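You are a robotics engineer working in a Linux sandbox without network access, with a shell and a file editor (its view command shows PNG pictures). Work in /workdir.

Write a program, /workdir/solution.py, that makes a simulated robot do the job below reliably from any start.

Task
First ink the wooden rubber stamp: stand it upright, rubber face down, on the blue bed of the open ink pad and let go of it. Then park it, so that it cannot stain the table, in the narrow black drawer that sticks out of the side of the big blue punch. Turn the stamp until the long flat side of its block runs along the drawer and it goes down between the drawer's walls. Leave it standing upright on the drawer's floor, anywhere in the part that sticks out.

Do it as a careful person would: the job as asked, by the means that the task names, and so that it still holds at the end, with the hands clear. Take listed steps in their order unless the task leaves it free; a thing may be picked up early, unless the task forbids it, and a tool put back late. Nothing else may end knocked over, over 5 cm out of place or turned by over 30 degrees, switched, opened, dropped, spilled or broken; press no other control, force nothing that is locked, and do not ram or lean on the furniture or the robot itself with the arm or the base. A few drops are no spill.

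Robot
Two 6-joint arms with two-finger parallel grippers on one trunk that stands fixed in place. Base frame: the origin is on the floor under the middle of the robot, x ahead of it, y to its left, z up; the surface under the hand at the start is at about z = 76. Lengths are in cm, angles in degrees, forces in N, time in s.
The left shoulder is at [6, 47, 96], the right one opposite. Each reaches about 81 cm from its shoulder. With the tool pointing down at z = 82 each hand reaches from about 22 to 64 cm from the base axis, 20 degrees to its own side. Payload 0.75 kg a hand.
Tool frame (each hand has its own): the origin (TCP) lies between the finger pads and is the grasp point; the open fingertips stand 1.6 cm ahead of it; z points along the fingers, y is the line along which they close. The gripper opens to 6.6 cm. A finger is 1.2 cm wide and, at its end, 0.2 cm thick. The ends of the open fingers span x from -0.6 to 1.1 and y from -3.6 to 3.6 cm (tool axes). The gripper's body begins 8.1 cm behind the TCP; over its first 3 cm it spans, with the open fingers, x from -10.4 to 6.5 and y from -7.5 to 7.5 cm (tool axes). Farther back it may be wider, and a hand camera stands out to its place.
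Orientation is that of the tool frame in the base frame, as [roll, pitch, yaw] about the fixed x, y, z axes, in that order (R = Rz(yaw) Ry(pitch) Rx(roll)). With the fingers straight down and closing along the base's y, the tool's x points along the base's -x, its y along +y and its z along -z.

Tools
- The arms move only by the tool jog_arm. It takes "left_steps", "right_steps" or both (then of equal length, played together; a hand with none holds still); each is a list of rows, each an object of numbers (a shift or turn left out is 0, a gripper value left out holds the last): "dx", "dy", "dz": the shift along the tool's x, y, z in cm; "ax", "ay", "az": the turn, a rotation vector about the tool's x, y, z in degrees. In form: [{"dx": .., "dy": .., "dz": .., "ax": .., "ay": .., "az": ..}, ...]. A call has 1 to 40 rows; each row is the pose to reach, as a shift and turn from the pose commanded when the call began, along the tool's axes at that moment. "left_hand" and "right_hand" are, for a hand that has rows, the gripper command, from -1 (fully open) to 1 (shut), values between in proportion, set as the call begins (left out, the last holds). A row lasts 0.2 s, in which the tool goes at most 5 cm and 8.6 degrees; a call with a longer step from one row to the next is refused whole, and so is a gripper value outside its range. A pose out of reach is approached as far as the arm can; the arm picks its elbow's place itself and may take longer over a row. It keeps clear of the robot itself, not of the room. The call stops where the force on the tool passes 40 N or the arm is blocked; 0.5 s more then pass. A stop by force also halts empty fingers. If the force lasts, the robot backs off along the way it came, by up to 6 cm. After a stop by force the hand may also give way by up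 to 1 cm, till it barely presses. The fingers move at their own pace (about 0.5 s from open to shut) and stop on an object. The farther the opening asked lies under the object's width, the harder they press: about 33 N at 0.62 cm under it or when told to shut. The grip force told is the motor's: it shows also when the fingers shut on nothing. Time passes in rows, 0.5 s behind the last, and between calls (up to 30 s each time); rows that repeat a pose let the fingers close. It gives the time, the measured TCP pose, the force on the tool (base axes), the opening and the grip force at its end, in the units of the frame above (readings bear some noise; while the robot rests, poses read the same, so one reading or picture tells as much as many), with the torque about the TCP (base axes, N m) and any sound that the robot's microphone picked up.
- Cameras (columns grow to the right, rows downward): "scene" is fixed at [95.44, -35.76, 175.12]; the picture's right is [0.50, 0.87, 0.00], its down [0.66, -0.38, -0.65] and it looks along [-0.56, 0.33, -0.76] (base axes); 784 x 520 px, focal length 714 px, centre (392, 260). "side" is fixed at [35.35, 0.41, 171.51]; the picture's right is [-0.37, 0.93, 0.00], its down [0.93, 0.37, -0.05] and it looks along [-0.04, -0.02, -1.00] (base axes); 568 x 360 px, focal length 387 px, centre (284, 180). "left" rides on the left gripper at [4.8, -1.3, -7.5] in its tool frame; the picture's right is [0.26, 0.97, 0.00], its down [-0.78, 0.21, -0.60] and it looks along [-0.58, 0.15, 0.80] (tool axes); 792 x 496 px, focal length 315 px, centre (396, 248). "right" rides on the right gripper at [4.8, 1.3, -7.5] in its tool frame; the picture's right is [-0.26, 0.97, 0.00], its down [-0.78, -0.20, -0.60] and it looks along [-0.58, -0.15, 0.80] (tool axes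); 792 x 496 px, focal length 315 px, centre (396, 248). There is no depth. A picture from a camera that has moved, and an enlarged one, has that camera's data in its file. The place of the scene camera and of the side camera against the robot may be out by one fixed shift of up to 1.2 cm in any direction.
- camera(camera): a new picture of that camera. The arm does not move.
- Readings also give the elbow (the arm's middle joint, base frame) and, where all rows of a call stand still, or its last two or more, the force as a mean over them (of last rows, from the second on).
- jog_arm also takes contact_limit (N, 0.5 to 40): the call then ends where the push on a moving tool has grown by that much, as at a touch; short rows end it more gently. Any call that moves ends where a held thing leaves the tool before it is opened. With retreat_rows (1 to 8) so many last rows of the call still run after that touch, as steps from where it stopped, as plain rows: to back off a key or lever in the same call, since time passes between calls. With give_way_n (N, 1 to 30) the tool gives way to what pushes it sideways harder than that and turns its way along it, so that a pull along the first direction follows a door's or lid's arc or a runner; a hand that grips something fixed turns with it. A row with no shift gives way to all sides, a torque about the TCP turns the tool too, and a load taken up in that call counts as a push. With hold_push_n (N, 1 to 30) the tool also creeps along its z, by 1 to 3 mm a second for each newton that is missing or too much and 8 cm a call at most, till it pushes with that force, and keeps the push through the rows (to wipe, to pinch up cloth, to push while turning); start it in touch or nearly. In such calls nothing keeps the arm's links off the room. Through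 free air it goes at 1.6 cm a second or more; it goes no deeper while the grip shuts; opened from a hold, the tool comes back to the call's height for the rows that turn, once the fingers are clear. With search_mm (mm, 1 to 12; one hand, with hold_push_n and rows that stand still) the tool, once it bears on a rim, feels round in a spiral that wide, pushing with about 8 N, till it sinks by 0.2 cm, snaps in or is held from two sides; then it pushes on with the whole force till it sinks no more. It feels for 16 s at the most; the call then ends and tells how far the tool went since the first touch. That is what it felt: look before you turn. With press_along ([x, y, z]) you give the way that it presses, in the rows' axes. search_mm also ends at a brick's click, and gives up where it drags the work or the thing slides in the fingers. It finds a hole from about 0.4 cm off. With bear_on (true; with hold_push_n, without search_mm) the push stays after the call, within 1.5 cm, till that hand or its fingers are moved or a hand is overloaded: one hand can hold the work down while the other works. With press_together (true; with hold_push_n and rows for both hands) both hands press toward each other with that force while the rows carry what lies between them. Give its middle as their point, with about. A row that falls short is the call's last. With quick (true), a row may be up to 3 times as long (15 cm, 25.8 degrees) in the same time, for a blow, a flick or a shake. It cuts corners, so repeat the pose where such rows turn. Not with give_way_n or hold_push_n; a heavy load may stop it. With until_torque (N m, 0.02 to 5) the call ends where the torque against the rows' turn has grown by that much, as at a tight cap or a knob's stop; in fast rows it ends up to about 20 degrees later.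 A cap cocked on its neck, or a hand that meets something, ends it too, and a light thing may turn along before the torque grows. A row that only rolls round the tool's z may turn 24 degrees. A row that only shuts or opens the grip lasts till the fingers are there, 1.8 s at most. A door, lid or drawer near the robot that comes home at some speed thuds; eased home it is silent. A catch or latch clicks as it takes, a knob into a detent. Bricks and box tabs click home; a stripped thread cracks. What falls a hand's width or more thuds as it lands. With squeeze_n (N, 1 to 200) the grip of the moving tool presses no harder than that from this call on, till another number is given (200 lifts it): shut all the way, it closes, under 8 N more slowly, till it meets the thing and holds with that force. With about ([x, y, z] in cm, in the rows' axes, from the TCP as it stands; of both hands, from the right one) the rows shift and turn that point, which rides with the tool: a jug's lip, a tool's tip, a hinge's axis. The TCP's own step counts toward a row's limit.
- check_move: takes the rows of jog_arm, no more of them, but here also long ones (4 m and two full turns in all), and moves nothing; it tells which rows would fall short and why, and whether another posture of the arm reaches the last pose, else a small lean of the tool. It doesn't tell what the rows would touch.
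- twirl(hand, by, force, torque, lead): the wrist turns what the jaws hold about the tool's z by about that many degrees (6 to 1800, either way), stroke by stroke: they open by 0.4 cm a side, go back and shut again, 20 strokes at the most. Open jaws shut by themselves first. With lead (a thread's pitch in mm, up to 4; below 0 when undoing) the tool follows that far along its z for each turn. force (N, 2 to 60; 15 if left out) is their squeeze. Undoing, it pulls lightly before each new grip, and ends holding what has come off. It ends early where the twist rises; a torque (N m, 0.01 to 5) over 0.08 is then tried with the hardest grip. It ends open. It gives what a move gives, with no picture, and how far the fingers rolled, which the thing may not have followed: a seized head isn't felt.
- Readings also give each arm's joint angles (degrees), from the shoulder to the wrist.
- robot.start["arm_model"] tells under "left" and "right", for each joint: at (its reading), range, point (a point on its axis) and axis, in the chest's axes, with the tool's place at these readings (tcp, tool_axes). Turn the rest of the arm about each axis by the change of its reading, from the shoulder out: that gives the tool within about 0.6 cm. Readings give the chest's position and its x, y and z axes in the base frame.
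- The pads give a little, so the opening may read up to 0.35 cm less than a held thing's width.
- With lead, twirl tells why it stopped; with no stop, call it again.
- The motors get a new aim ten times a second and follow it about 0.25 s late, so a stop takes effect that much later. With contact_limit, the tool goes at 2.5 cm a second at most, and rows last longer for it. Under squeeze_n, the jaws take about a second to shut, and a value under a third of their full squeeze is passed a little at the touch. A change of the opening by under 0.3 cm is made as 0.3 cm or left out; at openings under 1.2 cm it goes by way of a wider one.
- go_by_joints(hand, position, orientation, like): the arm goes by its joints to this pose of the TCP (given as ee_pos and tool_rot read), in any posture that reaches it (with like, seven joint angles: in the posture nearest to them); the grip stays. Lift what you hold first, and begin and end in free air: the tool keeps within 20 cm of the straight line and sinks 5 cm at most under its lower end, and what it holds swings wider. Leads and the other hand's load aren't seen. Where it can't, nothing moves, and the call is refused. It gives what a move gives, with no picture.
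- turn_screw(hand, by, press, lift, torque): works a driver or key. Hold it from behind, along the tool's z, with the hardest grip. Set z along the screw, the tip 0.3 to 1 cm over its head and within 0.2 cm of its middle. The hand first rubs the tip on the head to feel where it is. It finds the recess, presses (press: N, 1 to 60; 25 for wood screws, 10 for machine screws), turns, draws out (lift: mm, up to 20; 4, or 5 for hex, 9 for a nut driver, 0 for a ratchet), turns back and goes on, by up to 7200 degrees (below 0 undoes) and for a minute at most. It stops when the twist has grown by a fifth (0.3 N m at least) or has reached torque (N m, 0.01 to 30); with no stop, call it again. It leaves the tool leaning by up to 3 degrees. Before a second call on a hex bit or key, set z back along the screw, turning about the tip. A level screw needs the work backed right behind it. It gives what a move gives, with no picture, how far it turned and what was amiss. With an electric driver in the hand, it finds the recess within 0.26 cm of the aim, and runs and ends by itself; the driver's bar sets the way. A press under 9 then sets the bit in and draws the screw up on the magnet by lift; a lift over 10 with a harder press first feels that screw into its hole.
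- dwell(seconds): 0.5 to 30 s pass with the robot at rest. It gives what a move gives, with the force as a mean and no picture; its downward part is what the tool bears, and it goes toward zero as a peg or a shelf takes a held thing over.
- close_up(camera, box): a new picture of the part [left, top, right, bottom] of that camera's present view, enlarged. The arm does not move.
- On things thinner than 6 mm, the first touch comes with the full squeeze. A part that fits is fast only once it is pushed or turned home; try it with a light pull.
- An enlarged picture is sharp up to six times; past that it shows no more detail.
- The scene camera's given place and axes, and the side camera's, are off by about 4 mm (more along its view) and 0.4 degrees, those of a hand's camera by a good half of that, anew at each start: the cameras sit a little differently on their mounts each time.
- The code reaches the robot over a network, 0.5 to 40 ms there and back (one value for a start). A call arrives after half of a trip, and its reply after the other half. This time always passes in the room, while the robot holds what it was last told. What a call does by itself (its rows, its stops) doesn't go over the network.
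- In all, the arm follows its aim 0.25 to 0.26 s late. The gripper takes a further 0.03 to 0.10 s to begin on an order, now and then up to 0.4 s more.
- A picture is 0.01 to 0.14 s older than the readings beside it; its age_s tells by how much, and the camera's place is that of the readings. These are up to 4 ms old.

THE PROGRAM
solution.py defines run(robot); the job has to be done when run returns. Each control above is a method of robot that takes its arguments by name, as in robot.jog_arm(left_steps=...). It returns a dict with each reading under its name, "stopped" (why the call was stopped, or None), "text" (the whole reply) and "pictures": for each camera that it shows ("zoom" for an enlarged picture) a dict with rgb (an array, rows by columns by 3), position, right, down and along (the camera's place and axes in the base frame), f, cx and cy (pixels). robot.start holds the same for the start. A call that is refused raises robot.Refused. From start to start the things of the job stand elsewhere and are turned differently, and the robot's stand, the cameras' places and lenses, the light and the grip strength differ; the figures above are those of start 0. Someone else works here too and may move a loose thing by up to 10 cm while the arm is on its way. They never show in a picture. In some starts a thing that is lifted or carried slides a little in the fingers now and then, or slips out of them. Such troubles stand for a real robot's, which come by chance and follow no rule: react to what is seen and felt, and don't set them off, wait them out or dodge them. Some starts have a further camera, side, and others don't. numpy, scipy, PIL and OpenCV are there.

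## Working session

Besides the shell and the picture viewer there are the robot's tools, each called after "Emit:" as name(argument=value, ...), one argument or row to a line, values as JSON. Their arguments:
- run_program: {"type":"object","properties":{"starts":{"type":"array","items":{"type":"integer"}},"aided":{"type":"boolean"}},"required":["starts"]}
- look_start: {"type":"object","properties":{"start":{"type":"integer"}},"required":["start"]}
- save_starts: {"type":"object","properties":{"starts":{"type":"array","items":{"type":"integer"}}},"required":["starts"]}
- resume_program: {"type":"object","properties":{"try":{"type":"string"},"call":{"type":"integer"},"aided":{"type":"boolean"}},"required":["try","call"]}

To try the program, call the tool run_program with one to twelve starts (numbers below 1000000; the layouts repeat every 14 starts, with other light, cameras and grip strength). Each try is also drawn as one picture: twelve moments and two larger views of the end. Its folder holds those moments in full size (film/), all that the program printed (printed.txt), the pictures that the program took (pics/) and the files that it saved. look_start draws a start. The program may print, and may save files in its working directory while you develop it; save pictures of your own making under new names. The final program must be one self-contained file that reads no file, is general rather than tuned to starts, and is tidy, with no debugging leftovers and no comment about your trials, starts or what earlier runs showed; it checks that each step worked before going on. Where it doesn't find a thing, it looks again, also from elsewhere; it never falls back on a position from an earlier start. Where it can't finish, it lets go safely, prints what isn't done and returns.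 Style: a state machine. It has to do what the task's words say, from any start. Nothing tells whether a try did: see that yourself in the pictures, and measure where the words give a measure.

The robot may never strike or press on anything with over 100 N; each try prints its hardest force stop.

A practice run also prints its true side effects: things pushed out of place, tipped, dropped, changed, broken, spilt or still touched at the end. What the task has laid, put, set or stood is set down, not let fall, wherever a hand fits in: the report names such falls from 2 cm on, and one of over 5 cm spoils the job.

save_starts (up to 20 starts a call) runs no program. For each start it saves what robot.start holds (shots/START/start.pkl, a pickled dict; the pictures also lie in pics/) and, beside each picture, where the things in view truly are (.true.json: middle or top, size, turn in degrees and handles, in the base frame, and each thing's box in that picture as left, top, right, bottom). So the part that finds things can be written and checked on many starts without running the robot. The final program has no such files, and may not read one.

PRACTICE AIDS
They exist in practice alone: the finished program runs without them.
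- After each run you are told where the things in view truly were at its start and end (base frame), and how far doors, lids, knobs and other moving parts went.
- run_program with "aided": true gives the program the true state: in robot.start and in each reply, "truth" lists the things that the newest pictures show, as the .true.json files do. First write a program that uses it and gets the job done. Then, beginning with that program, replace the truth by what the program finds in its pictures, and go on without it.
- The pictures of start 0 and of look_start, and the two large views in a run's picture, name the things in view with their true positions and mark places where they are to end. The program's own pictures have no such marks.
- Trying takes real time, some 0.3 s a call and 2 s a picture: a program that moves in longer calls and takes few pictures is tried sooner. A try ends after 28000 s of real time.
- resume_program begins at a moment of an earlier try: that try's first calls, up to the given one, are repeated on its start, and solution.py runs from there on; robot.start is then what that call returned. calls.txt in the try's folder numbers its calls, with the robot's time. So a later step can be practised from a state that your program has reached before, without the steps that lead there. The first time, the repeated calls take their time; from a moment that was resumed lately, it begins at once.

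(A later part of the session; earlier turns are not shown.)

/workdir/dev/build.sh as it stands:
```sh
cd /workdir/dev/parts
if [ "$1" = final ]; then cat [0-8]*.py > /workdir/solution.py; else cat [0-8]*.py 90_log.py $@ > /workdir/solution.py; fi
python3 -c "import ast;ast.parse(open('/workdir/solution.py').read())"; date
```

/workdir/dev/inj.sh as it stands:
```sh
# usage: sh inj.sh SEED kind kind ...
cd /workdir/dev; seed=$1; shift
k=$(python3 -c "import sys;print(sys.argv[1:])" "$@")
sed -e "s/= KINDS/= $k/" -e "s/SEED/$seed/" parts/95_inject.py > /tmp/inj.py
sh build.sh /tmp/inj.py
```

```bash
cd /workdir/dev; sh inj.sh 0 drop1 drop2 tip1 tip2
```

```text
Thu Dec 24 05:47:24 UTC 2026
```

Emit:
run_program(
  starts=[29,31,32,33,34,35],
  aided=true,
)

```text
start 29: the program ran to its end; ended at 145 s after 105 calls; force stops 0; side effects: none; picture: runs/017_start29/film.png
truly, at the start (base frame, cm): rubber stamp middle [39.0, -7.0, 79.9], turned -90.0 degrees; ink pad top [27.9, 9.7, 77.4], turned -128.0 degrees; punch drawer top [54.2, 23.4, 77.8], turned -90.0 degrees; punch lever middle [60.0, 36.0, 101.9], turned to -0.0 degrees (shut 0.0, open 62.0); coil punch middle [50.0, 36.0, 81.6], turned -90.0 degrees; chad drawer middle [54.2, 21.9, 78.2], slid to 12.0 (shut 0.0, open 12.0); sponge middle [31.0, -22.0, 77.6]; upper rubber roller middle [62.0, -13.0, 85.1], turned to -0.0 degrees (shut 0.0, open 360.0); lower rubber roller middle [62.0, -13.0, 80.7], turned to -0.0 degrees (shut 0.0, open 360.0); ink pad middle [30.8, 7.5, 76.8], turned -128.0 degrees; coil roller middle [64.0, -13.0, 81.6], turned -90.0 degrees; roller switch middle [70.0, -24.0, 87.9], turned to -13.0 degrees (shut -13.0, open 13.0)
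truly, at the end (base frame, cm): rubber stamp middle [54.3, 11.2, 81.7], turned -89.0 degrees; ink pad top [27.9, 9.7, 77.4], turned -128.0 degrees; punch drawer top [54.2, 23.4, 77.8], turned -90.0 degrees; punch lever middle [60.0, 36.0, 101.9], turned to -0.0 degrees (shut 0.0, open 62.0); coil punch middle [50.0, 36.0, 81.6], turned -90.0 degrees; sponge middle [31.0, -22.0, 77.6]; chad drawer middle [54.2, 21.9, 78.2], slid to 12.0 (shut 0.0, open 12.0); binding coil middle [51.5, 75.2, 77.8], turned -93.0 degrees; shoe box middle [51.3, 77.2, 81.6], turned -93.0 degrees; binding coil middle [51.1, 79.5, 77.8], turned -93.0 degrees
truly, parts that move: punch lever turns from 0 (shut) to 62 (open) degrees: -0 at the start, -0 to -0 on the way, -0 at the end; chad drawer slides from 0 (shut) to 120 (open) mm: 120 at the start, 120 to 120 on the way, 120 at the end; upper rubber roller turns from 0 (shut) to 360 (open) degrees: -0 at the start, -0 to -0 on the way, -0 at the end; lower rubber roller turns from 0 (shut) to 360 (open) degrees: -0 at the start, -0 to -0 on the way, -0 at the end; roller switch turns from -13 (shut) to 13 (open) degrees: -13 at the start, -13 to -13 on the way, -13 at the end
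END inked True parked True {'the stamp is not in the fingers': 1, 'the stamp was not where it had been seen': 1}
['tip1', 'k=6', 'tip@247']

start 31: the program ran to its end; ended at 164 s after 127 calls; force stops 0; side effects: none; picture: runs/017_start31/film.png
truly, at the start (base frame, cm): rubber stamp middle [39.0, -12.0, 79.9], turned -90.0 degrees; ink pad top [34.0, 2.7, 77.4], turned 89.0 degrees; punch drawer top [54.2, 18.4, 77.8], turned -90.0 degrees; chad drawer middle [54.2, 16.9, 78.2], slid to 12.0 (shut 0.0, open 12.0); ink pad middle [30.4, 2.8, 76.8], turned 89.0 degrees; punch lever middle [60.0, 31.0, 101.9], turned to -0.0 degrees (shut 0.0, open 62.0); coil punch middle [50.0, 31.0, 81.6], turned -90.0 degrees; sponge middle [31.0, -27.0, 77.6]; upper rubber roller middle [62.0, -18.0, 85.1], turned to -0.0 degrees (shut 0.0, open 360.0); lower rubber roller middle [62.0, -18.0, 80.7], turned to -0.0 degrees (shut 0.0, open 360.0); coil roller middle [64.0, -18.0, 81.6], turned -90.0 degrees; roller switch middle [69.9, -29.0, 87.9], turned to -13.0 degrees (shut -13.0, open 13.0)
truly, at the end (base frame, cm): rubber stamp middle [54.7, 6.3, 81.7], turned -90.0 degrees; ink pad top [34.0, 2.7, 77.4], turned 89.0 degrees; punch drawer top [54.2, 18.4, 77.8], turned -90.0 degrees; sponge middle [31.0, -27.0, 77.6]; punch lever middle [60.0, 31.0, 101.9], turned to -0.0 degrees (shut 0.0, open 62.0); coil punch middle [50.0, 31.0, 81.6], turned -90.0 degrees; chad drawer middle [54.2, 16.9, 78.2], slid to 12.0 (shut 0.0, open 12.0)
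truly, parts that move: chad drawer slides from 0 (shut) to 120 (open) mm: 120 at the start, 120 to 120 on the way, 120 at the end; punch lever turns from 0 (shut) to 62 (open) degrees: -0 at the start, -0 to -0 on the way, -0 at the end; upper rubber roller turns from 0 (shut) to 360 (open) degrees: -0 at the start, -0 to -0 on the way, -0 at the end; lower rubber roller turns from 0 (shut) to 360 (open) degrees: -0 at the start, -0 to -0 on the way, -0 at the end; roller switch turns from -13 (shut) to 13 (open) degrees: -13 at the start, -13 to -13 on the way, -13 at the end
END inked True parked True {'the stamp is not in the fingers': 1}
['tip2', 'k=5', 'tip@4']

start 32: the program ran to its end; ended at 238 s after 170 calls; force stops 0; side effects: none; picture: runs/017_start32/film.png
truly, at the start (base frame, cm): rubber stamp middle [39.0, -7.0, 79.9], turned -90.0 degrees; ink pad top [27.4, 7.0, 77.4], turned -165.0 degrees; punch drawer top [54.2, 23.4, 77.8], turned -90.0 degrees; ink pad middle [28.4, 3.5, 76.8], turned -165.0 degrees; sponge middle [31.0, -22.0, 77.6]; upper rubber roller middle [62.0, -13.0, 85.1], turned to -0.0 degrees (shut 0.0, open 360.0); chad drawer middle [54.2, 21.9, 78.2], slid to 12.0 (shut 0.0, open 12.0); punch lever middle [60.0, 36.0, 101.9], turned to -0.0 degrees (shut 0.0, open 62.0); lower rubber roller middle [62.0, -13.0, 80.7], turned to -0.0 degrees (shut 0.0, open 360.0); coil punch middle [50.0, 36.0, 81.6], turned -90.0 degrees; coil roller middle [64.0, -13.0, 81.6], turned -90.0 degrees; roller switch middle [70.0, -24.0, 87.9], turned to -13.0 degrees (shut -13.0, open 13.0)
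truly, at the end (base frame, cm): rubber stamp middle [54.1, 11.6, 81.7], turned -92.0 degrees; ink pad top [27.4, 7.1, 77.4], turned -165.0 degrees; punch drawer top [54.2, 23.4, 77.8], turned -90.0 degrees; punch lever middle [60.0, 36.0, 101.9], turned to -0.0 degrees (shut 0.0, open 62.0); coil punch middle [50.0, 36.0, 81.6], turned -90.0 degrees; sponge middle [31.0, -22.0, 77.6]; chad drawer middle [54.2, 21.9, 78.2], slid to 12.0 (shut 0.0, open 12.0); binding coil middle [51.5, 75.2, 77.8], turned -93.0 degrees; shoe box middle [51.3, 77.2, 81.6], turned -93.0 degrees; binding coil middle [51.1, 79.5, 77.8], turned -93.0 degrees
truly, parts that move: upper rubber roller turns from 0 (shut) to 360 (open) degrees: -0 at the start, -0 to -0 on the way, -0 at the end; chad drawer slides from 0 (shut) to 120 (open) mm: 120 at the start, 120 to 120 on the way, 120 at the end; punch lever turns from 0 (shut) to 62 (open) degrees: -0 at the start, -0 to -0 on the way, -0 at the end; lower rubber roller turns from 0 (shut) to 360 (open) degrees: -0 at the start, -0 to -0 on the way, -0 at the end; roller switch turns from -13 (shut) to 13 (open) degrees: -13 at the start, -13 to -13 on the way, -13 at the end
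END inked True parked True {'the stamp did not stand well at the ink pad': 1, 'the stamp is not in the fingers': 1, 'the stamp was not where it had been seen': 1, 'no grasp brings the stamp to its place': 1, 'the ink pad was out of reach with that grasp': 1}
['tip2', 'k=6', 'tip@280']

start 33: the program ran to its end; ended at 221 s after 132 calls; force stops 0; side effects: none; picture: runs/017_start33/film.png
truly, at the start (base frame, cm): rubber stamp middle [44.0, -7.0, 79.9], turned -90.0 degrees; ink pad top [44.8, 10.0, 77.4], turned 109.0 degrees; punch drawer top [59.2, 23.4, 77.8], turned -90.0 degrees; sponge middle [36.0, -22.0, 77.6]; ink pad middle [41.4, 8.8, 76.8], turned 109.0 degrees; chad drawer middle [59.2, 21.9, 78.2], slid to 12.0 (shut 0.0, open 12.0); upper rubber roller middle [67.0, -13.0, 85.1], turned to -0.0 degrees (shut 0.0, open 360.0); lower rubber roller middle [67.0, -13.0, 80.7], turned to -0.0 degrees (shut 0.0, open 360.0); coil punch middle [55.0, 36.0, 81.6], turned -90.0 degrees; punch lever middle [65.0, 36.0, 101.9], turned to -0.0 degrees (shut 0.0, open 62.0); coil roller middle [69.0, -13.0, 81.6], turned -90.0 degrees; roller switch middle [75.0, -24.0, 87.9], turned to -13.0 degrees (shut -13.0, open 13.0)
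truly, at the end (base frame, cm): rubber stamp middle [42.8, -7.3, 79.9], turned -47.0 degrees; ink pad top [44.8, 10.0, 77.4], turned 109.0 degrees; punch drawer top [59.2, 23.4, 77.8], turned -90.0 degrees; sponge middle [36.0, -22.0, 77.6]; coil punch middle [55.0, 36.0, 81.6], turned -90.0 degrees; punch lever middle [65.0, 36.0, 101.9], turned to -0.0 degrees (shut 0.0, open 62.0); chad drawer middle [59.2, 21.9, 78.2], slid to 12.0 (shut 0.0, open 12.0); shoe box middle [56.3, 77.2, 81.6], turned -93.0 degrees
truly, parts that move: chad drawer slides from 0 (shut) to 120 (open) mm: 120 at the start, 120 to 120 on the way, 120 at the end; upper rubber roller turns from 0 (shut) to 360 (open) degrees: -0 at the start, -0 to -0 on the way, -0 at the end; lower rubber roller turns from 0 (shut) to 360 (open) degrees: -0 at the start, -0 to -0 on the way, -0 at the end; punch lever turns from 0 (shut) to 62 (open) degrees: -0 at the start, -0 to -0 on the way, -0 at the end; roller switch turns from -13 (shut) to 13 (open) degrees: -13 at the start, -13 to -13 on the way, -13 at the end
END inked False parked False {'the stamp is not in the fingers': 1, 'the hand camera did not show the stamp': 3, 'the stamp was not where it had been seen': 4, 'the right arm fell short': 9, 'the table was out of reach with that grasp': 3, 'stopped in row 1 (right hand): the arm was b': 1}
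['drop1', 'k=7']

start 34: the program ran to its end; ended at 234 s after 146 calls; force stops 7, the hardest at 42 N; side effects: none; picture: runs/017_start34/film.png
truly, at the start (base frame, cm): rubber stamp middle [22.6, -39.6, 79.9], turned -135.0 degrees; ink pad top [29.3, -22.1, 77.4], turned 147.0 degrees; punch drawer top [54.9, -28.8, 77.8], turned -135.0 degrees; upper rubber roller middle [34.6, -60.1, 85.1], turned to -0.0 degrees (shut 0.0, open 360.0); lower rubber roller middle [34.6, -60.1, 80.7], turned to -0.0 degrees (shut 0.0, open 360.0); coil roller middle [36.1, -61.5, 81.6], turned -135.0 degrees; ink pad middle [27.3, -25.2, 76.8], turned 147.0 degrees; roller switch middle [32.5, -73.5, 87.9], turned to -13.0 degrees (shut -13.0, open 13.0); chad drawer middle [53.8, -29.9, 78.2], slid to 12.0 (shut 0.0, open 12.0)
truly, at the end (base frame, cm): rubber stamp middle [46.7, -37.2, 81.7], turned -135.0 degrees; ink pad top [29.3, -22.2, 77.4], turned 148.0 degrees; punch drawer top [54.9, -28.8, 77.8], turned -135.0 degrees; upper rubber roller middle [34.7, -60.1, 85.1], turned to 55.4 degrees (shut 0.0, open 360.0); lower rubber roller middle [34.7, -60.1, 80.7], turned to 55.4 degrees (shut 0.0, open 360.0); coil roller middle [36.1, -61.6, 81.6], turned -135.0 degrees; roller switch middle [32.5, -73.5, 87.9], turned to -13.0 degrees (shut -13.0, open 13.0); ink pad middle [27.4, -25.2, 76.8], turned 148.0 degrees; chad drawer middle [53.9, -29.9, 78.2], slid to 11.97 (shut 0.0, open 12.0); punch lever middle [67.9, -24.0, 101.9], turned to -0.0 degrees (shut 0.0, open 62.0); glue stick middle [67.9, -59.4, 80.8], turned -135.0 degrees; coil roller cord middle [50.7, -79.2, 77.1]
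truly, parts that move: upper rubber roller turns from 0 (shut) to 360 (open) degrees: -0 at the start, -0.5 to 56.1 on the way, 55.4 at the end; lower rubber roller turns from 0 (shut) to 360 (open) degrees: -0 at the start, -0.5 to 56.1 on the way, 55.4 at the end; roller switch turns from -13 (shut) to 13 (open) degrees: -13 at the start, -13 to -13 on the way, -13 at the end; chad drawer slides from 0 (shut) to 120 (open) mm: 120 at the start, 119.7 to 120 on the way, 119.7 at the end; punch lever turns from 0 (shut) to 62 (open) degrees: -0 at the start, -0 to -0 on the way, -0 at the end
END inked True parked True {'the stamp is not in the fingers': 1, 'the ink pad was out of reach with that grasp': 2, 'stopped in row 1 (right hand): the force on ': 1, 'stopped in row 2 (right hand): the force on ': 1, 'stopped in row 5 (right hand): the force on ': 4, 'stopped in row 4 (right hand): the force on ': 1}
['drop1', 'k=7']

start 35: the program ran to its end; ended at 881 s after 472 calls; force stops 0; side effects: stamp tipped; picture: runs/017_start35/film.png
truly, at the start (base frame, cm): rubber stamp middle [39.0, -7.0, 79.9], turned -90.0 degrees; ink pad top [26.6, 2.0, 77.4], turned -3.0 degrees; punch drawer top [54.2, 23.4, 77.8], turned -90.0 degrees; sponge middle [31.0, -22.0, 77.6]; upper rubber roller middle [62.0, -13.0, 85.1], turned to -0.0 degrees (shut 0.0, open 360.0); lower rubber roller middle [62.0, -13.0, 80.7], turned to -0.0 degrees (shut 0.0, open 360.0); punch lever middle [60.0, 36.0, 101.9], turned to -0.0 degrees (shut 0.0, open 62.0); roller switch middle [70.0, -24.0, 87.9], turned to -13.0 degrees (shut -13.0, open 13.0); coil roller middle [64.0, -13.0, 81.6], turned -90.0 degrees; chad drawer middle [54.2, 21.9, 78.2],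 slid to 12.0 (shut 0.0, open 12.0); coil punch middle [50.0, 36.0, 81.6], turned -90.0 degrees; ink pad middle [26.8, 5.6, 76.8], turned -3.0 degrees
truly, at the end (base frame, cm): rubber stamp middle [41.0, 5.8, 78.2], turned -176.0 degrees; ink pad top [26.6, 2.0, 77.4], turned -3.0 degrees; punch drawer top [54.2, 23.4, 77.8], turned -90.0 degrees; punch lever middle [60.0, 36.0, 101.9], turned to -0.0 degrees (shut 0.0, open 62.0); coil punch middle [50.0, 36.0, 81.6], turned -90.0 degrees; sponge middle [31.0, -22.0, 77.6]; chad drawer middle [54.2, 21.9, 78.2], slid to 12.0 (shut 0.0, open 12.0); shoe box middle [51.3, 77.2, 81.6], turned -93.0 degrees
truly, parts that move: upper rubber roller turns from 0 (shut) to 360 (open) degrees: -0 at the start, -0 to -0 on the way, -0 at the end; lower rubber roller turns from 0 (shut) to 360 (open) degrees: -0 at the start, -0 to -0 on the way, -0 at the end; punch lever turns from 0 (shut) to 62 (open) degrees: -0 at the start, -0 to -0 on the way, -0 at the end; roller switch turns from -13 (shut) to 13 (open) degrees: -13 at the start, -13 to -13 on the way, -13 at the end; chad drawer slides from 0 (shut) to 120 (open) mm: 120 at the start, 120 to 120 on the way, 120 at the end
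END inked True parked False {'the stamp is not in the fingers': 1, 'the hand camera did not show the stamp': 17, 'the stamp was not where it had been seen': 3}
['drop2', 'k=2']
```

```bash
cd /workdir; ls; ls dev dev/parts runs; wc -l dev/parts/*
```

```text
dev
pics
runs
shots
solution.py
start0
view
dev:
build.sh
common.py
drstat.sh
ed.py
fitshape.py
inj.sh
jl.py
lagview.py
lib.py
old
ov.py
parts
probe_base.py
proto_solution.py
sl.sh
slide.py
t_chads.py
t_dr2.py
t_dr3.py
t_drawer.py
t_false.py
t_find.py
t_fingers.py
t_label.py
t_plan.py
tri.py
v1.py
v2.py
v3.py
v4.py
v5.py
v6.py
v7.py

dev/parts:
10_geometry.py
20_shapes.py
30_edges.py
35_outlines.py
40_robot.py
50_plan.py
55_places.py
60_job.py
90_log.py
95_inject.py

runs:
002_start0
003_start12
003_start2
003_start3
003_start4
003_start6
003_start8
008_start1
009_start1
010_start0
010_start2
010_start3
010_start4
010_start5
010_start6
011_start10
011_start11
011_start12
011_start13
011_start14
011_start7
011_start8
011_start9
012_start14
012_start15
012_start16
012_start17
012_start18
012_start19
012_start8
012_start9
013_start1000
013_start1001
013_start1002
013_start1003
013_start1004
013_start1005
013_start1006
013_start1007
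013_start1008
013_start1009
013_start1010
013_start1011
014_start20
014_start21
014_start22
014_start23
014_start24
014_start25
014_start26
014_start27
015_start28
015_start29
015_start30
015_start31
015_start32
015_start33
015_start34
015_start35
016_start29
017_start29
017_start31
017_start32
017_start33
017_start34
017_start35
  150 dev/parts/10_geometry.py
  118 dev/parts/20_shapes.py
  171 dev/parts/30_edges.py
  186 dev/parts/35_outlines.py
  210 dev/parts/40_robot.py
  142 dev/parts/50_plan.py
   88 dev/parts/55_places.py
  331 dev/parts/60_job.py
   58 dev/parts/90_log.py
   45 dev/parts/95_inject.py
 1499 total
```

```bash
cd /workdir/dev; cat parts/10_geometry.py parts/20_shapes.py
```

```text
from collections import namedtuple
from itertools import product

import cv2
import numpy as np
from scipy import ndimage
from scipy.spatial.transform import Rotation

# ---------------------------------------------------------------------------
# Geometry. Lengths are in cm, angles in degrees, poses are 4 x 4 matrices.
# ---------------------------------------------------------------------------

TABLE = 76.0
UP = np.array([0.0, 0.0, 1.0])


def norm(v):
    return np.linalg.norm(v, axis=-1)


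def unit(v):
    return v / np.maximum(norm(v), 1e-9)[..., None]


def wrap(angle, period=360.0):
    return (angle + period / 2) % period - period / 2


def turn(vector):
    return Rotation.from_rotvec(vector, degrees=True).as_matrix()


def turn_vector(matrix):
    return Rotation.from_matrix(matrix).as_rotvec(degrees=True)


def frame(place, axes=np.eye(3)):
    pose = np.eye(4)
    pose[:3, :3], pose[:3, 3] = axes, place
    return pose


def level(place, yaw):
    return frame(place, turn(yaw * UP))


def bearing(vector):
    return np.degrees(np.arctan2(vector[..., 1], vector[..., 0]))


def yaw_of(pose):
    return bearing(pose[:3, 0])


def tilt_of(pose):
    return np.degrees(np.arccos(np.clip(pose[2, 2], -1, 1)))


def laid_flat(pose, height):
    return level(np.r_[pose[:2, 3], height], yaw_of(pose))


def inverse(pose):
    return frame(-pose[:3, :3].T @ pose[:3, 3], pose[:3, :3].T)


def carry(pose, points):
    """Points given in the pose's own axes, in the axes that the pose is given in."""
    return np.asarray(points, float) @ pose[:3, :3].T + pose[:3, 3]


def shifted(pose, shift):
    return frame(pose[:3, 3] + shift, pose[:3, :3])


def turned(pose, matrix):
    return frame(pose[:3, 3], matrix @ pose[:3, :3])


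def nudged(pose, step):
    """The pose shifted by step[:3] and turned on the spot by step[3:]."""
    return frame(pose[:3, 3] + step[:3], turn(step[3:]) @ pose[:3, :3])


def step_between(start, end):
    return np.r_[end[:3, 3] - start[:3, 3], turn_vector(end[:3, :3] @ start[:3, :3].T)]


def within_reach(points):
    return (points[..., 0] > 12) & (points[..., 0] < 85) & (np.abs(points[..., 1]) < 90)


class View:
    """A picture together with its camera.

    hidden marks what the hand and its load cover; slack is how far the camera may be out in its
    height and in its two tilts; whole is the view that an enlargement is part of.
    """

    def __init__(self, picture, camera=None):
        self.camera, self.whole = camera, None
        self.rgb = np.asarray(picture["rgb"], np.float32)
        self.size = np.array(self.rgb.shape[1::-1])
        self.eye = np.array(picture["position"], float)
        self.axes = np.array([picture[key] for key in ("right", "down", "along")], float)
        self.f = picture["f"]
        self.centre = np.array([picture["cx"], picture["cy"]]) - 0.5
        self.smooth = cv2.GaussianBlur(self.rgb, (0, 0), 0.9)
        self.hue, self.sat, self.val = cv2.split(cv2.cvtColor(self.smooth, cv2.COLOR_RGB2HSV))
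        self.light = np.log(self.smooth.mean(axis=2) + 10)
        self.blueness = np.log((self.smooth[..., 2] + 6) / (self.smooth[..., 0] + 6))
        self.hidden = np.zeros(self.val.shape, bool)
        self.slack = np.zeros(3)

    def turn_about(self, point, matrix):
        self.eye = point + matrix @ (self.eye - point)
        self.axes = self.axes @ matrix.T

    def depth(self, points):
        return (points - self.eye) @ self.axes[2]

    def scale(self, point):
        """Pixels per cm at a point."""
        return self.f / max(self.depth(point), 5.0)

    def project(self, points):
        local = (points - self.eye) @ self.axes.T
        return self.centre + self.f * local[..., :2] / np.maximum(local[..., 2:], 1e-3)

    def holds(self, pixels, border=2):
        return np.all((pixels >= border) & (pixels <= self.size - 1 - border), axis=-1)

    def shows(self, pixels):
        """Which pixels lie in the picture with nothing of the robot's in front."""
        spots = np.clip(np.rint(pixels), 0, self.size - 1).astype(int)
        return self.holds(pixels, 4) & ~self.hidden[spots[..., 1], spots[..., 0]]

    def rays(self, pixels):
        flat = (np.asarray(pixels, float) - self.centre) / self.f
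        return unit(flat @ self.axes[:2] + self.axes[2])

    def on_level(self, pixels, height):
        rays = self.rays(pixels)
        return self.eye + rays * (height - self.eye[2]) / np.minimum(rays[..., 2:], -1e-3)


def sample(image, pixels):
    return ndimage.map_coordinates(image, [pixels[..., 1], pixels[..., 0]], order=1, mode="nearest")


# ---------------------------------------------------------------------------
# Shapes of the things, each in its own axes.
# ---------------------------------------------------------------------------

# Stamp: origin in the middle of the rubber face, x along the block, z up the handle.
KNOB = np.array([0.0, 0.0, 6.2])
KNOB_RADIUS = 1.6
WAIST = np.array([0.0, 0.0, 3.3])
BLOCK = (np.array([0.0, 0.0, 1.03]), np.array([3.1, 1.5, 0.73]), 0.32)  # middle, half size, rounding
RUBBER = (np.array([0.0, 0.0, 0.17]), np.array([2.95, 1.35, 0.17]), 0.05)
HANDLE_HEIGHTS = np.linspace(2.0, KNOB[2], 15)
HANDLE_RADII = np.interp(HANDLE_HEIGHTS, [2.0, 3.5, 4.0, 6.0, 6.2], [0.89, 0.72, 0.82, 1.57, KNOB_RADIUS])

# Ink pad: origin in the middle of the top of the bed, x along its long side.
BED_HEIGHT = 1.4
BED = (np.array([0.0, 0.0, -0.2]), np.array([5.0, 3.1, 0.2]), 0.2)

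# Punch: origin on the table where the drawer leaves the housing, x out along the drawer.
CHAD_HEIGHT = 1.2
TRAY = np.array([6.0, 0.0, 3.0])  # middle of the part that sticks out
DRAWER_BOXES = np.array([
    [[-3.0, -3.35, 1.0], [11.6, 3.35, 1.2]],     # floor
    [[-3.0, -3.35, 1.0], [11.6, -3.15, 4.0]],    # side walls
    [[-3.0, 3.15, 1.0], [11.6, 3.35, 4.0]],
    [[11.4, -3.35, 1.0], [11.6, 3.35, 4.0]],     # end wall
    [[12.2, -3.75, 1.0], [12.55, 3.75, 4.6]],    # front plate
    [[12.5, -0.9, 1.9], [14.4, 0.9, 3.7]]])      # pull
PUNCH_BOXES = np.array([
    [[-36.0, -20.2, 0.4], [-0.2, -3.8, 4.6]],    # paper table
    [[-36.0, -3.8, 4.2], [0.0, 3.8, 4.8]],       # bridge over the drawer
    [[-36.0, 3.8, 0.4], [-0.2, 11.8, 4.6]],      # back of the base
    [[-36.0, 1.2, 4.8], [-0.2, 11.5, 11.0]],     # head
    [[-36.0, -0.6, 5.5], [-0.6, 1.2, 10.3]],     # bar in front of the head
    [[-0.2, 4.1, 6.8], [1.6, 7.5, 10.2]],        # hub of the lever
    [[0.0, 5.0, 8.5], [1.6, 6.6, 32.0]],         # arm of the lever
    [[-36.0, 4.5, 30.7], [1.0, 7.1, 33.3]]])     # handle of the lever
ALL_BOXES = np.concatenate([DRAWER_BOXES, PUNCH_BOXES])


def grid(xs, ys, zs):
    return np.array([[x, y, z] for x in xs for y in ys for z in zs], float)


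def box_edges(low, high):
    corners = grid(*zip(low, high))
    return [(corners[i], corners[i | bit]) for i in range(8) for bit in (1, 2, 4) if not i & bit]


def cut_up(edges, length):
    """Short pieces of the edges, as an array of pairs of points."""
    pieces = []
    for start, end in np.array(edges, float):
        points = np.linspace(start, end, int(round(norm(end - start) / length)) + 1)
        pieces += zip(points[:-1], points[1:])
    return np.array(pieces)


DRAWER_EDGES = cut_up(
    [((0, side * y, z), (11.4, side * y, z)) for side in (-1, 1)
     for y, z in ((3.35, 4.0), (3.15, 4.0), (3.15, 1.2), (3.35, 1.0))]
    + [((x, -3.15, z), (x, 3.15, z)) for x, z in ((11.6, 4.0), (11.4, 1.2), (0, 4.8), (0, 4.2))]
    + box_edges(*DRAWER_BOXES[4])
    + [((-0.2, a, z), (-0.2, b, z)) for a, b in ((-14, -4.2), (4.2, 11)) for z in (0.4, 4.6)]
    + [((-8, y, z), (-0.8, y, z)) for y, z in ((-3.8, 4.8), (-0.6, 10.3))], 1.2)


def ray_hits(origin, rays, boxes):
    """How far each ray goes before it enters each box (inf for a miss)."""
    rays = np.where(np.abs(rays) < 1e-9, 1e-9, rays)
    times = (boxes - origin) / rays[:, None, None, :]
    enter, leave = times.min(axis=2).max(axis=-1), times.max(axis=2).min(axis=-1)
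    return np.where((enter < leave) & (enter > 0), enter, np.inf)


def rays_past_box(origin, rays, box):
    """By how much each ray misses a rounded box (negative where it passes through)."""
    middle, half, rounding = box
    first = unit(np.cross(rays, [0.31, 0.52, 0.13]))[:, None]
    second = np.cross(rays[:, None], first)
    angles = np.linspace(0, np.pi, 8, endpoint=False)[:, None]
    across = np.concatenate([unit(np.cross(rays[:, None], np.eye(3))),
                             first * np.cos(angles) + second * np.sin(angles)], axis=1)
    return (np.abs(across @ (middle - origin)) - np.abs(across) @ (half - rounding)).max(axis=1) - rounding


def rays_past_stamp(origin, rays):
    """By how much each ray misses the stamp's wood, some of which the rubber may hide."""
    to_axis = HANDLE_HEIGHTS[:, None] * UP - origin
    handle = np.sqrt(np.maximum(norm(to_axis) ** 2 - (rays @ to_axis.T) ** 2, 0)) - HANDLE_RADII
    gaps = np.minimum(handle.min(axis=1), rays_past_box(origin, rays, BLOCK))
    return gaps if origin[2] > 0 else np.maximum(gaps, -rays_past_box(origin, rays, RUBBER))


def rays_past_bed(origin, rays):
    return rays_past_box(origin, rays, BED)


# gaps: by how much rays miss it; pivot: what it turns about in a fit; filling: points all over it.
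Shape = namedtuple("Shape", "gaps pivot filling")
STAMP_SHAPE = Shape(rays_past_stamp, KNOB, np.vstack([
    grid(np.linspace(-2.6, 2.6, 7), (-1, 0, 1), (1.2, 1.6)), grid([0], [0], HANDLE_HEIGHTS),
    KNOB + grid(*[(-0.7, 0, 0.7)] * 3)]))
BED_SHAPE = Shape(rays_past_bed, np.zeros(3), grid(np.linspace(-4.6, 4.6, 16), np.linspace(-2.7, 2.7, 10), [0]))
FACE = grid((-3.1, 3.1), (-1.5, 1.5), [0])


def lowest_of(stamp):
    return min(carry(stamp, FACE)[:, 2].min(), carry(stamp, KNOB)[2] - KNOB_RADIUS)


def is_upright(stamp):
    return tilt_of(stamp) < 10


def has_fallen(stamp):
    return tilt_of(stamp) > 45
```

```bash
cd /workdir/dev; cat parts/30_edges.py parts/35_outlines.py
```

```text
# ---------------------------------------------------------------------------
# Seeing dark things (the drawer, the fingers) by their straight edges.
# ---------------------------------------------------------------------------

class EdgeMatch:
    """How well pieces of edge fit a picture at a pose and at small steps from it.

    sides is 1 or -1 where the picture must turn blue on that side of a piece, else 0.
    """

    def __init__(self, view, pose, pieces, sides, reach):
        ends = view.project(carry(pose, pieces))
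        along = ends[:, 1] - ends[:, 0]
        across = unit(along) @ np.array([[0.0, 1.0], [-1.0, 0.0]])
        self.reach = int(reach)
        offsets = np.arange(-self.reach - 2, self.reach + 3)
        spots = ends[:, None, 0] + np.linspace(0.1, 0.9, 5)[:, None] * along[:, None]
        spots = spots[:, :, None] + offsets[:, None] * across[:, None, None]
        light, blue = (sample(image, spots) for image in (view.light, view.blueness))
        light = np.abs(np.median(light[..., 3:-1] - light[..., 1:-3], axis=1))
        blue = np.maximum(np.median(blue[..., 4:] - blue[..., :-4], axis=1) * sides[:, None], 0)
        raw = light / 0.06 + blue / 0.12
        peaks = raw >= ndimage.maximum_filter1d(raw, 3)
        strength = light ** 2 / (light ** 2 + 0.06 ** 2) + 1.5 * blue ** 2 / (blue ** 2 + 0.15 ** 2)
        self.seen = view.shows(spots[:, 2, 2:-2])
        self.peaks = strength * peaks * self.seen
        self.most = 1 + 1.5 * np.abs(sides)
        middles = pieces.mean(axis=1)
        here = view.project(carry(pose, middles))
        self.slopes = np.stack([((view.project(carry(nudged(pose, 0.01 * step), middles)) - here)
                                 * across).sum(axis=1) / 0.01 for step in np.eye(6)], axis=1)

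    def table(self, blur):
        """The fit of each piece at each offset, forgiving misses of about blur pixels."""
        span = np.arange(-int(3 * blur), int(3 * blur) + 1)
        best = ndimage.grey_dilation(np.log(self.peaks + 1e-6), structure=-(span[None] / blur) ** 2 / 2)
        return np.where(self.seen, np.exp(best), 0.3 * self.most[:, None])

    def columns(self, steps):
        return np.clip(np.rint(steps @ self.slopes.T).astype(int) + self.reach, 0, 2 * self.reach)

    def best_step(self, spread, taken, sigma, blurs):
        """Search among steps of about this spread; taken + step is expected within sigma."""
        random = np.random.default_rng(0)
        steps = np.zeros((1, 6))
        for blur in blurs:
            tries = random.normal(size=(3000, 6)) * spread * blur / blurs[0]
            tries *= random.choice([1.0, 0.4] if len(steps) == 1 else [0.5, 0.2, 0.08], (len(tries), 1))
            steps = np.vstack([steps, steps[random.integers(len(steps), size=len(tries))] + tries])
            scores = self.table(blur)[np.arange(len(self.most)), self.columns(steps)].sum(axis=1)
            scores -= (((taken + steps) / np.maximum(sigma, 1e-3)) ** 2).sum(axis=1) / 2
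            steps = steps[np.argsort(-scores)[:20]]
        return steps[0]

    def rating(self, blur):
        """The share of the visible edges that the picture bears out, and how many are visible."""
        seen = self.seen[:, self.reach]
        return self.table(blur)[seen, self.reach].sum() / max(self.most[seen].sum(), 1), int(seen.sum())


def match_drawer(view, pose, reach):
    """The EdgeMatch of the drawer, reach in cm. It turns about the middle of the tray."""
    boxes = ALL_BOXES - TRAY
    pieces = DRAWER_EDGES - TRAY
    eye = carry(inverse(pose), view.eye)
    sight = pieces.mean(axis=1) - eye
    ends = view.project(carry(pose, pieces))
    keep = ((ray_hits(eye, unit(sight), boxes).min(axis=1) > norm(sight) - 0.1)
            & (view.depth(carry(pose, pieces)).min(axis=1) > 3) & (norm(ends[:, 1] - ends[:, 0]) > 2))
    pieces, sight = pieces[keep], sight[keep]
    aside = 0.12 * unit(np.cross(sight, pieces[:, 1] - pieces[:, 0]))
    dark = []
    for sign in (-1, 1):
        hits = ray_hits(eye, unit(sight + sign * aside), boxes)
        dark.append(np.isfinite(hits.min(axis=1)) & (hits.argmin(axis=1) < len(DRAWER_BOXES)))
    scale = view.scale(pose[:3, 3])
    return EdgeMatch(view, pose, pieces, 1.0 * dark[0] - dark[1], reach * scale + 6)


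def fit_drawer(view, guess, sigma, rounds=(1.0, 0.3, 0.1)):
    """The punch's pose near the guess, the share of its edges that fit, and their number."""
    first = pose = guess @ frame(TRAY)
    scale = view.scale(pose[:3, 3])
    fine = max(1.2, 0.06 * scale)
    for share in rounds:
        spread = share * np.asarray(sigma)
        match = match_drawer(view, pose, 3 * spread[0] + 0.2 * spread[5])
        blurs = np.geomspace(max(0.3 * spread[0] * scale, 1.3 * fine), fine, 4)
        pose = nudged(pose, match.best_step(spread, step_between(first, pose), sigma, blurs))
    return (pose @ frame(-TRAY), *match_drawer(view, pose, 0.3).rating(fine))


def chad_heaps(view):
    """Places where small white flecks lie on something dark and grey, the likeliest first."""
    scale = view.scale(view.on_level(view.size / 2, TABLE))
    size = 2 * int(0.9 * scale) + 1
    disc = cv2.getStructuringElement(cv2.MORPH_ELLIPSE, (size, size))
    ground = cv2.morphologyEx(view.light, cv2.MORPH_OPEN, disc)
    width = max(0.5, 0.15 * scale)
    xx, xy, yy = (ndimage.gaussian_filter(view.light, width, order=order) * (width ** 2 + 0.8)
                  for order in ((0, 2), (1, 1), (2, 0)))
    roundness = -(xx + yy) / 2 - np.hypot((xx - yy) / 2, xy)
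    blue = cv2.blur(view.blueness, (2 * size, 2 * size))
    flecks = ((roundness > 0.03) & (roundness == cv2.dilate(roundness, np.ones((3, 3))))
              & (view.light - ground > 0.35) & (ground < np.log(110)) & (view.sat < 0.33)
              & (blue < 0.4) & (blue > -0.2))
    rows, columns = np.nonzero(flecks)
    points = view.on_level(np.c_[columns, rows], TABLE + CHAD_HEIGHT)
    weights = np.minimum(roundness[flecks], 0.1) * within_reach(points)
    heaps = []
    while len(heaps) < 4 and weights.any():
        near = norm(points[:, None] - points) < 3.5
        members = near[np.argmax(near @ weights)]
        heaps.append(np.average(points[members], axis=0, weights=weights[members]))
        weights = weights * (norm(points - heaps[-1]) > 7)
    return heaps


def drawer_around(view, heap):
    """The best fit of the drawer around a heap of chads, whichever way it points."""
    sigma = np.r_[1.6, 1.6, view.slack / 2, 6]
    spot = np.r_[heap[:2], TABLE]
    rough = [fit_drawer(view, level(spot, yaw) @ frame([-TRAY[0], 0, 0]), sigma, rounds=(1.0,))
             for yaw in range(0, 360, 15)]
    rough.sort(key=lambda fit: -fit[1] * min(fit[2], 70))
    return max((fit_drawer(view, fit[0], sigma, rounds=(0.5, 0.2, 0.1)) for fit in rough[:4]),
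               key=lambda fit: fit[1] * min(fit[2], 70))


def find_punch(view, least):
    """The pose of the punch, wherever its drawer is, or None."""
    for heap in chad_heaps(view):
        pose, rating, count = drawer_around(view, heap)
        if rating > least and count > 50 and abs(pose[2, 3] - TABLE) < 2.2:
            return pose
    return None


def finger_edges(opening):
    """The outline of both fingertips as the hand's camera sees it, in tool axes."""
    near, far = np.array([0.88, 0.08, 1.6]), np.array([-0.13, 0.04, 1.6])
    outline = np.array([[0.93, 2.7, -0.7], near, far, [-1.06, 0.17, -1.6]]) + [0, opening / 2, 0]
    one = cut_up(list(zip(outline[:-1], outline[1:])), 0.3)
    return np.concatenate([one, one[:, ::-1] * [1, -1, 1]])


def camera_offset(view, tool, opening):
    """Where the fingers appear against where they are (tool axes), and how well they fit."""
    pieces = finger_edges(opening)
    sides = np.full(len(pieces), 1.0)
    sigma = np.array([0.3, 0.3, 0.3, 0, 0, 0])
    pose = tool
    for share in (1.0, 0.3):
        match = EdgeMatch(view, pose, pieces, sides, 40 * share + 4)
        blurs = np.geomspace(4 * share + 1, 1.2, 3)
        pose = nudged(pose, match.best_step(share * sigma, step_between(tool, pose), sigma, blurs))
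    return (inverse(tool) @ pose)[:3, 3], EdgeMatch(view, pose, pieces, sides, 8).rating(1.5)[0]


def finger_mask(view, tool, opening):
    """The pixels of a hand's picture that its fingers may cover."""
    section = np.array([[0.95, -0.05, 1.7], [-0.2, -0.05, 1.7], [1.0, 0.3, 1.7], [1.05, 3.7, -1.6],
                        [2.1, 0.0, -3.0], [2.3, 2.5, -3.0], [-3.4, 0.0, -5.5], [1.0, 0.0, -5.5],
                        [1.0, 6.0, -3.4], [1.0, 6.0, -6.5], [-3.4, 6.0, -6.5]]) + [0, opening / 2, 0]
    mask = np.zeros(view.val.shape, np.uint8)
    for side in (-1, 1):
        pixels = np.clip(view.project(carry(tool, section * [1, side, 1])), -3000, 3000)
        cv2.fillConvexPoly(mask, cv2.convexHull(pixels.astype(np.int32)), 1)
    return cv2.dilate(mask, np.ones((5, 5))) > 0


# ---------------------------------------------------------------------------
# Seeing coloured things (the stamp, the pad's bed) by their outlines.
# ---------------------------------------------------------------------------

# mask: the pixels of a colour; contrast: an image that falls off at their rim.
Colour = namedtuple("Colour", "mask contrast")


def without_specks(mask):
    return cv2.morphologyEx(mask.astype(np.uint8), cv2.MORPH_OPEN, np.ones((3, 3))) > 0


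def with_label(view, mask):
    """The mask of wood together with any white patch that the wood around it spans."""
    if not mask.any():
        return mask
    woods = cv2.connectedComponents(mask.astype(np.uint8))[1]
    whites = cv2.connectedComponents(((view.sat < 0.27) & (view.val > np.median(view.val[mask]))).astype(np.uint8))[1]
    nearest_wood, whole = ndimage.maximum_filter(woods, 7), mask.astype(np.uint8)
    for white in np.argsort(-np.bincount(whites[nearest_wood > 0])[1:])[:8] + 1:
        patch = whites == white
        around = mask & np.isin(woods, np.unique(nearest_wood[patch]))
        if around.any():
            hull = cv2.fillConvexPoly(np.zeros_like(whole), cv2.convexHull(cv2.findNonZero(around.astype(np.uint8))), 1)
            if hull[patch].mean() > 0.7 and patch.sum() > 0.02 * around.sum():
                cv2.fillConvexPoly(whole, cv2.convexHull(cv2.findNonZero(patch.astype(np.uint8))), 1)
    return cv2.morphologyEx(whole, cv2.MORPH_CLOSE, np.ones((5, 5))) > 0


def wood(view):
    mask = (view.hue > 16) & (view.hue < 44) & (view.sat > 0.26) & (view.val > 28)
    return Colour(with_label(view, without_specks(mask)), view.smooth[..., 0] - view.smooth[..., 2])


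def ink(view):
    mask = (view.hue > 215.5) & (view.hue < 238) & (view.sat > 0.4) & (view.val > 55)
    return Colour(without_specks(mask), view.smooth[..., 2] - view.smooth[..., 1])


class Outline:
    """The rays that graze a patch of colour."""

    def __init__(self, view, colour, patch):
        self.view, self.mask = view, colour.mask
        self.middle = np.argwhere(patch).mean(axis=0)[::-1]
        contours = cv2.findContours(patch.astype(np.uint8), cv2.RETR_EXTERNAL, cv2.CHAIN_APPROX_NONE)[0]
        pixels = np.concatenate(contours)[:, 0].astype(float)
        pixels = pixels[view.shows(pixels)]
        pixels = pixels[::1 + len(pixels) // 160]
        slope = np.gradient(cv2.GaussianBlur(patch.astype(np.float32), (0, 0), 2))
        outward = -unit(np.c_[sample(slope[1], pixels), sample(slope[0], pixels)])
        offsets = np.arange(-3, 4.1, 0.5)
        profile = sample(colour.contrast, pixels[:, None] + offsets[:, None] * outward[:, None])
        drop = np.maximum(profile[:, :-2] - profile[:, 2:], 0) ** 4 + 1e-9
        self.rays = view.rays(pixels + outward * (drop @ offsets[1:-1] / drop.sum(axis=1))[:, None])


def outlines(view, colour, height, areas):
    """Outlines of the patches whose area in square cm, taken at that height, lies within areas."""
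    _, labels, stats, middles = cv2.connectedComponentsWithStats(colour.mask.astype(np.uint8))
    found = []
    for label in 1 + np.argsort(-stats[1:, cv2.CC_STAT_AREA])[:12]:
        pixels = stats[label, cv2.CC_STAT_AREA]
        place = view.on_level(middles[label], height)
        if pixels > 60 and within_reach(place) and areas[0] < pixels / view.scale(place) ** 2 < areas[1]:
            found.append(Outline(view, colour, labels == label))
    return [outline for outline in found if len(outline.rays) >= 20][:3]


def pixels_near(view, shape, pose, margin):
    """The pixels within margin of a shape at that pose."""
    coarse = view.size // 4
    pixels = np.stack(np.meshgrid(*(4 * np.arange(count) + 1.5 for count in coarse)), axis=-1)
    rays = view.rays(pixels.reshape(-1, 2))
    gaps = shape.gaps(carry(inverse(pose), view.eye), rays @ pose[:3, :3])
    return cv2.resize(gaps.reshape(coarse[::-1]), tuple(view.size.tolist())) < margin


class Fit:
    """The pose near a guess at which a shape fills an outline.

    sigma is how far the pose may lie from the guess (shift, then turn), doubt the same for the
    result. shown is the part of the shape that is in view. rating is 1 where the shape explains
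    the whole outline and has the right colour all over.
    """

    def __init__(self, outline, shape, guess, sigma):
        view, rays = outline.view, outline.rays
        sigma = np.maximum(np.asarray(sigma, float), 1e-3)
        pose = guess = guess @ frame(shape.pivot)
        distance = norm(pose[:3, 3] - view.eye)
        fine = 0.03 + 0.6 / view.scale(pose[:3, 3])

        def gaps(at):
            eye = carry(inverse(at), view.eye)
            return shape.gaps(eye + shape.pivot, rays @ at[:3, :3]) * distance / norm(eye)

        for width in np.r_[np.geomspace(1.0, fine, 9), [fine] * 4]:
            gap = gaps(pose)
            slopes = np.zeros((len(gap), 6))
            for axis in np.flatnonzero(sigma > 1e-3):
                slopes[:, axis] = (gaps(nudged(pose, 0.01 * np.eye(6)[axis])) - gap) / 0.01
            # A ray inside the shape may graze something in front of it, so it counts less.
            weights = (1 + (gap / width) ** 2) ** np.where(gap > 0, -0.5, -1.5)
            weights *= 30 / max(len(gap), 60) / min(width, 0.25) ** 2
            normal = slopes.T @ (slopes * weights[:, None]) + np.diag(sigma ** -2)
            pull = slopes.T @ (gap * weights) + step_between(guess, pose) / sigma ** 2
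            step = -np.linalg.solve(normal, pull)
            pose = nudged(pose, step / max(1, norm(step[:3]) / 1.5, norm(step[3:]) / 15))
        gap = gaps(pose)
        self.pose = pose @ frame(-shape.pivot)
        self.doubt = np.sqrt(np.diag(np.linalg.inv(normal)))
        eye = carry(inverse(self.pose), view.eye)
        filling = view.project(carry(self.pose, shape.filling[shape.gaps(eye, unit(shape.filling - eye)) < 0]))
        columns, rows = np.rint(filling[view.shows(filling)]).astype(int).T
        self.shown = len(rows) / max(len(filling), 1)
        self.share = np.mean(np.abs(gap) < 2 * fine) - np.mean(gap > 4 * fine)
        self.cover = outline.mask[rows, columns].sum() / max(len(rows), 1)
        self.rating = self.share * self.cover


def best_of(fits, least):
    return max((fit for fit in fits if fit.rating > least), key=lambda fit: fit.rating, default=None)


def follow(view, colour, shape, guess, sigma, least=0.4):
    """The Fit of a thing that should be near the guess, or None."""
    near = pixels_near(view, shape, guess, 1 + 2 * max(sigma[:3]))
    _, labels, stats, _ = cv2.connectedComponentsWithStats((colour.mask & near).astype(np.uint8))
    patch = (labels > 0) & (stats[labels, cv2.CC_STAT_AREA] > 0.7 * view.scale(guess[:3, 3]) ** 2)
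    if not patch.any():
        return None
    outline = Outline(view, colour, patch)
    return best_of([Fit(outline, shape, guess, sigma)] if len(outline.rays) >= 20 else [], least)


def find_bed(view, least):
    """The Fit of the pad's bed, wherever it is, or None."""
    height = TABLE + BED_HEIGHT
    sigma = np.r_[5, 5, view.slack, 60]
    fits = [Fit(outline, BED_SHAPE, level(view.on_level(outline.middle, height), yaw), sigma)
            for outline in outlines(view, ink(view), height, (8, 120)) for yaw in range(0, 180, 45)]
    return best_of([fit for fit in fits if fit.shown > 0.55 and abs(fit.pose[2, 3] - height) < 2.5], least)


# Ways for the stamp to rest, the likeliest first: standing, lying, leaning on something.
# Each has its turns from upright and how far these may be out.
POSTURES = [([[0, 0, 0]], 0),
            ([[89, 0, 0], [-89, 0, 0], [0, 108, 0], [0, -108, 0]], 6),
            ([[30, 0, 0], [-30, 0, 0], [65, 0, 0], [-65, 0, 0], [0, 30, 0], [0, -30, 0], [0, 70, 0], [0, -70, 0]], 15)]


def stamp_outlines(view, support):
    return outlines(view, wood(view), support + WAIST[2], (4, 110))


def find_stamp(view, least, support=TABLE):
    """The Fit of the stamp, resting on a surface of about that height, or None."""
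    found, best = stamp_outlines(view, support), None
    for tippings, leeway in POSTURES:
        fits, sigma = [], np.r_[5, 5, view.slack + [0, leeway, leeway], 60]
        for tipping, outline, yaw in product(tippings, found, range(0, 180, 45)):
            resting = frame(np.zeros(3), turn(tipping)) @ frame(-WAIST)
            place = view.on_level(outline.middle, support - lowest_of(resting))
            fits.append(Fit(outline, STAMP_SHAPE, level(place, yaw) @ resting, sigma))
        fits = [fit for fit in fits if fit.shown > 0.5 and -2.5 < lowest_of(fit.pose) - TABLE < 6
                and view.shows(view.project(carry(fit.pose, [KNOB, WAIST]))).all()]
        best = best_of(fits, (best.rating if best else least) + 0.2 * (leeway > 0)) or best
        if best and best.rating > 0.7:
            break
    return best


def find_held_stamp(view, tool, held):
    """The Fit of the stamp in the fingers, where it may have slid or swung, or None."""
    colour, best = wood(view), None
    for swing in (0, 20, -20, 45, -45, 70, -70):
        knob = carry(held, KNOB)
        guess = tool @ frame(knob, turn([0, swing, 0])) @ frame(-knob) @ held
        best = follow(view, colour, STAMP_SHAPE, guess, [0.5, 0.5, 0.5, 10, 10, 10],
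                      best.rating + 0.1 if best else 0.25) or best
        if best and best.rating > 0.6:
            break
    return best
```

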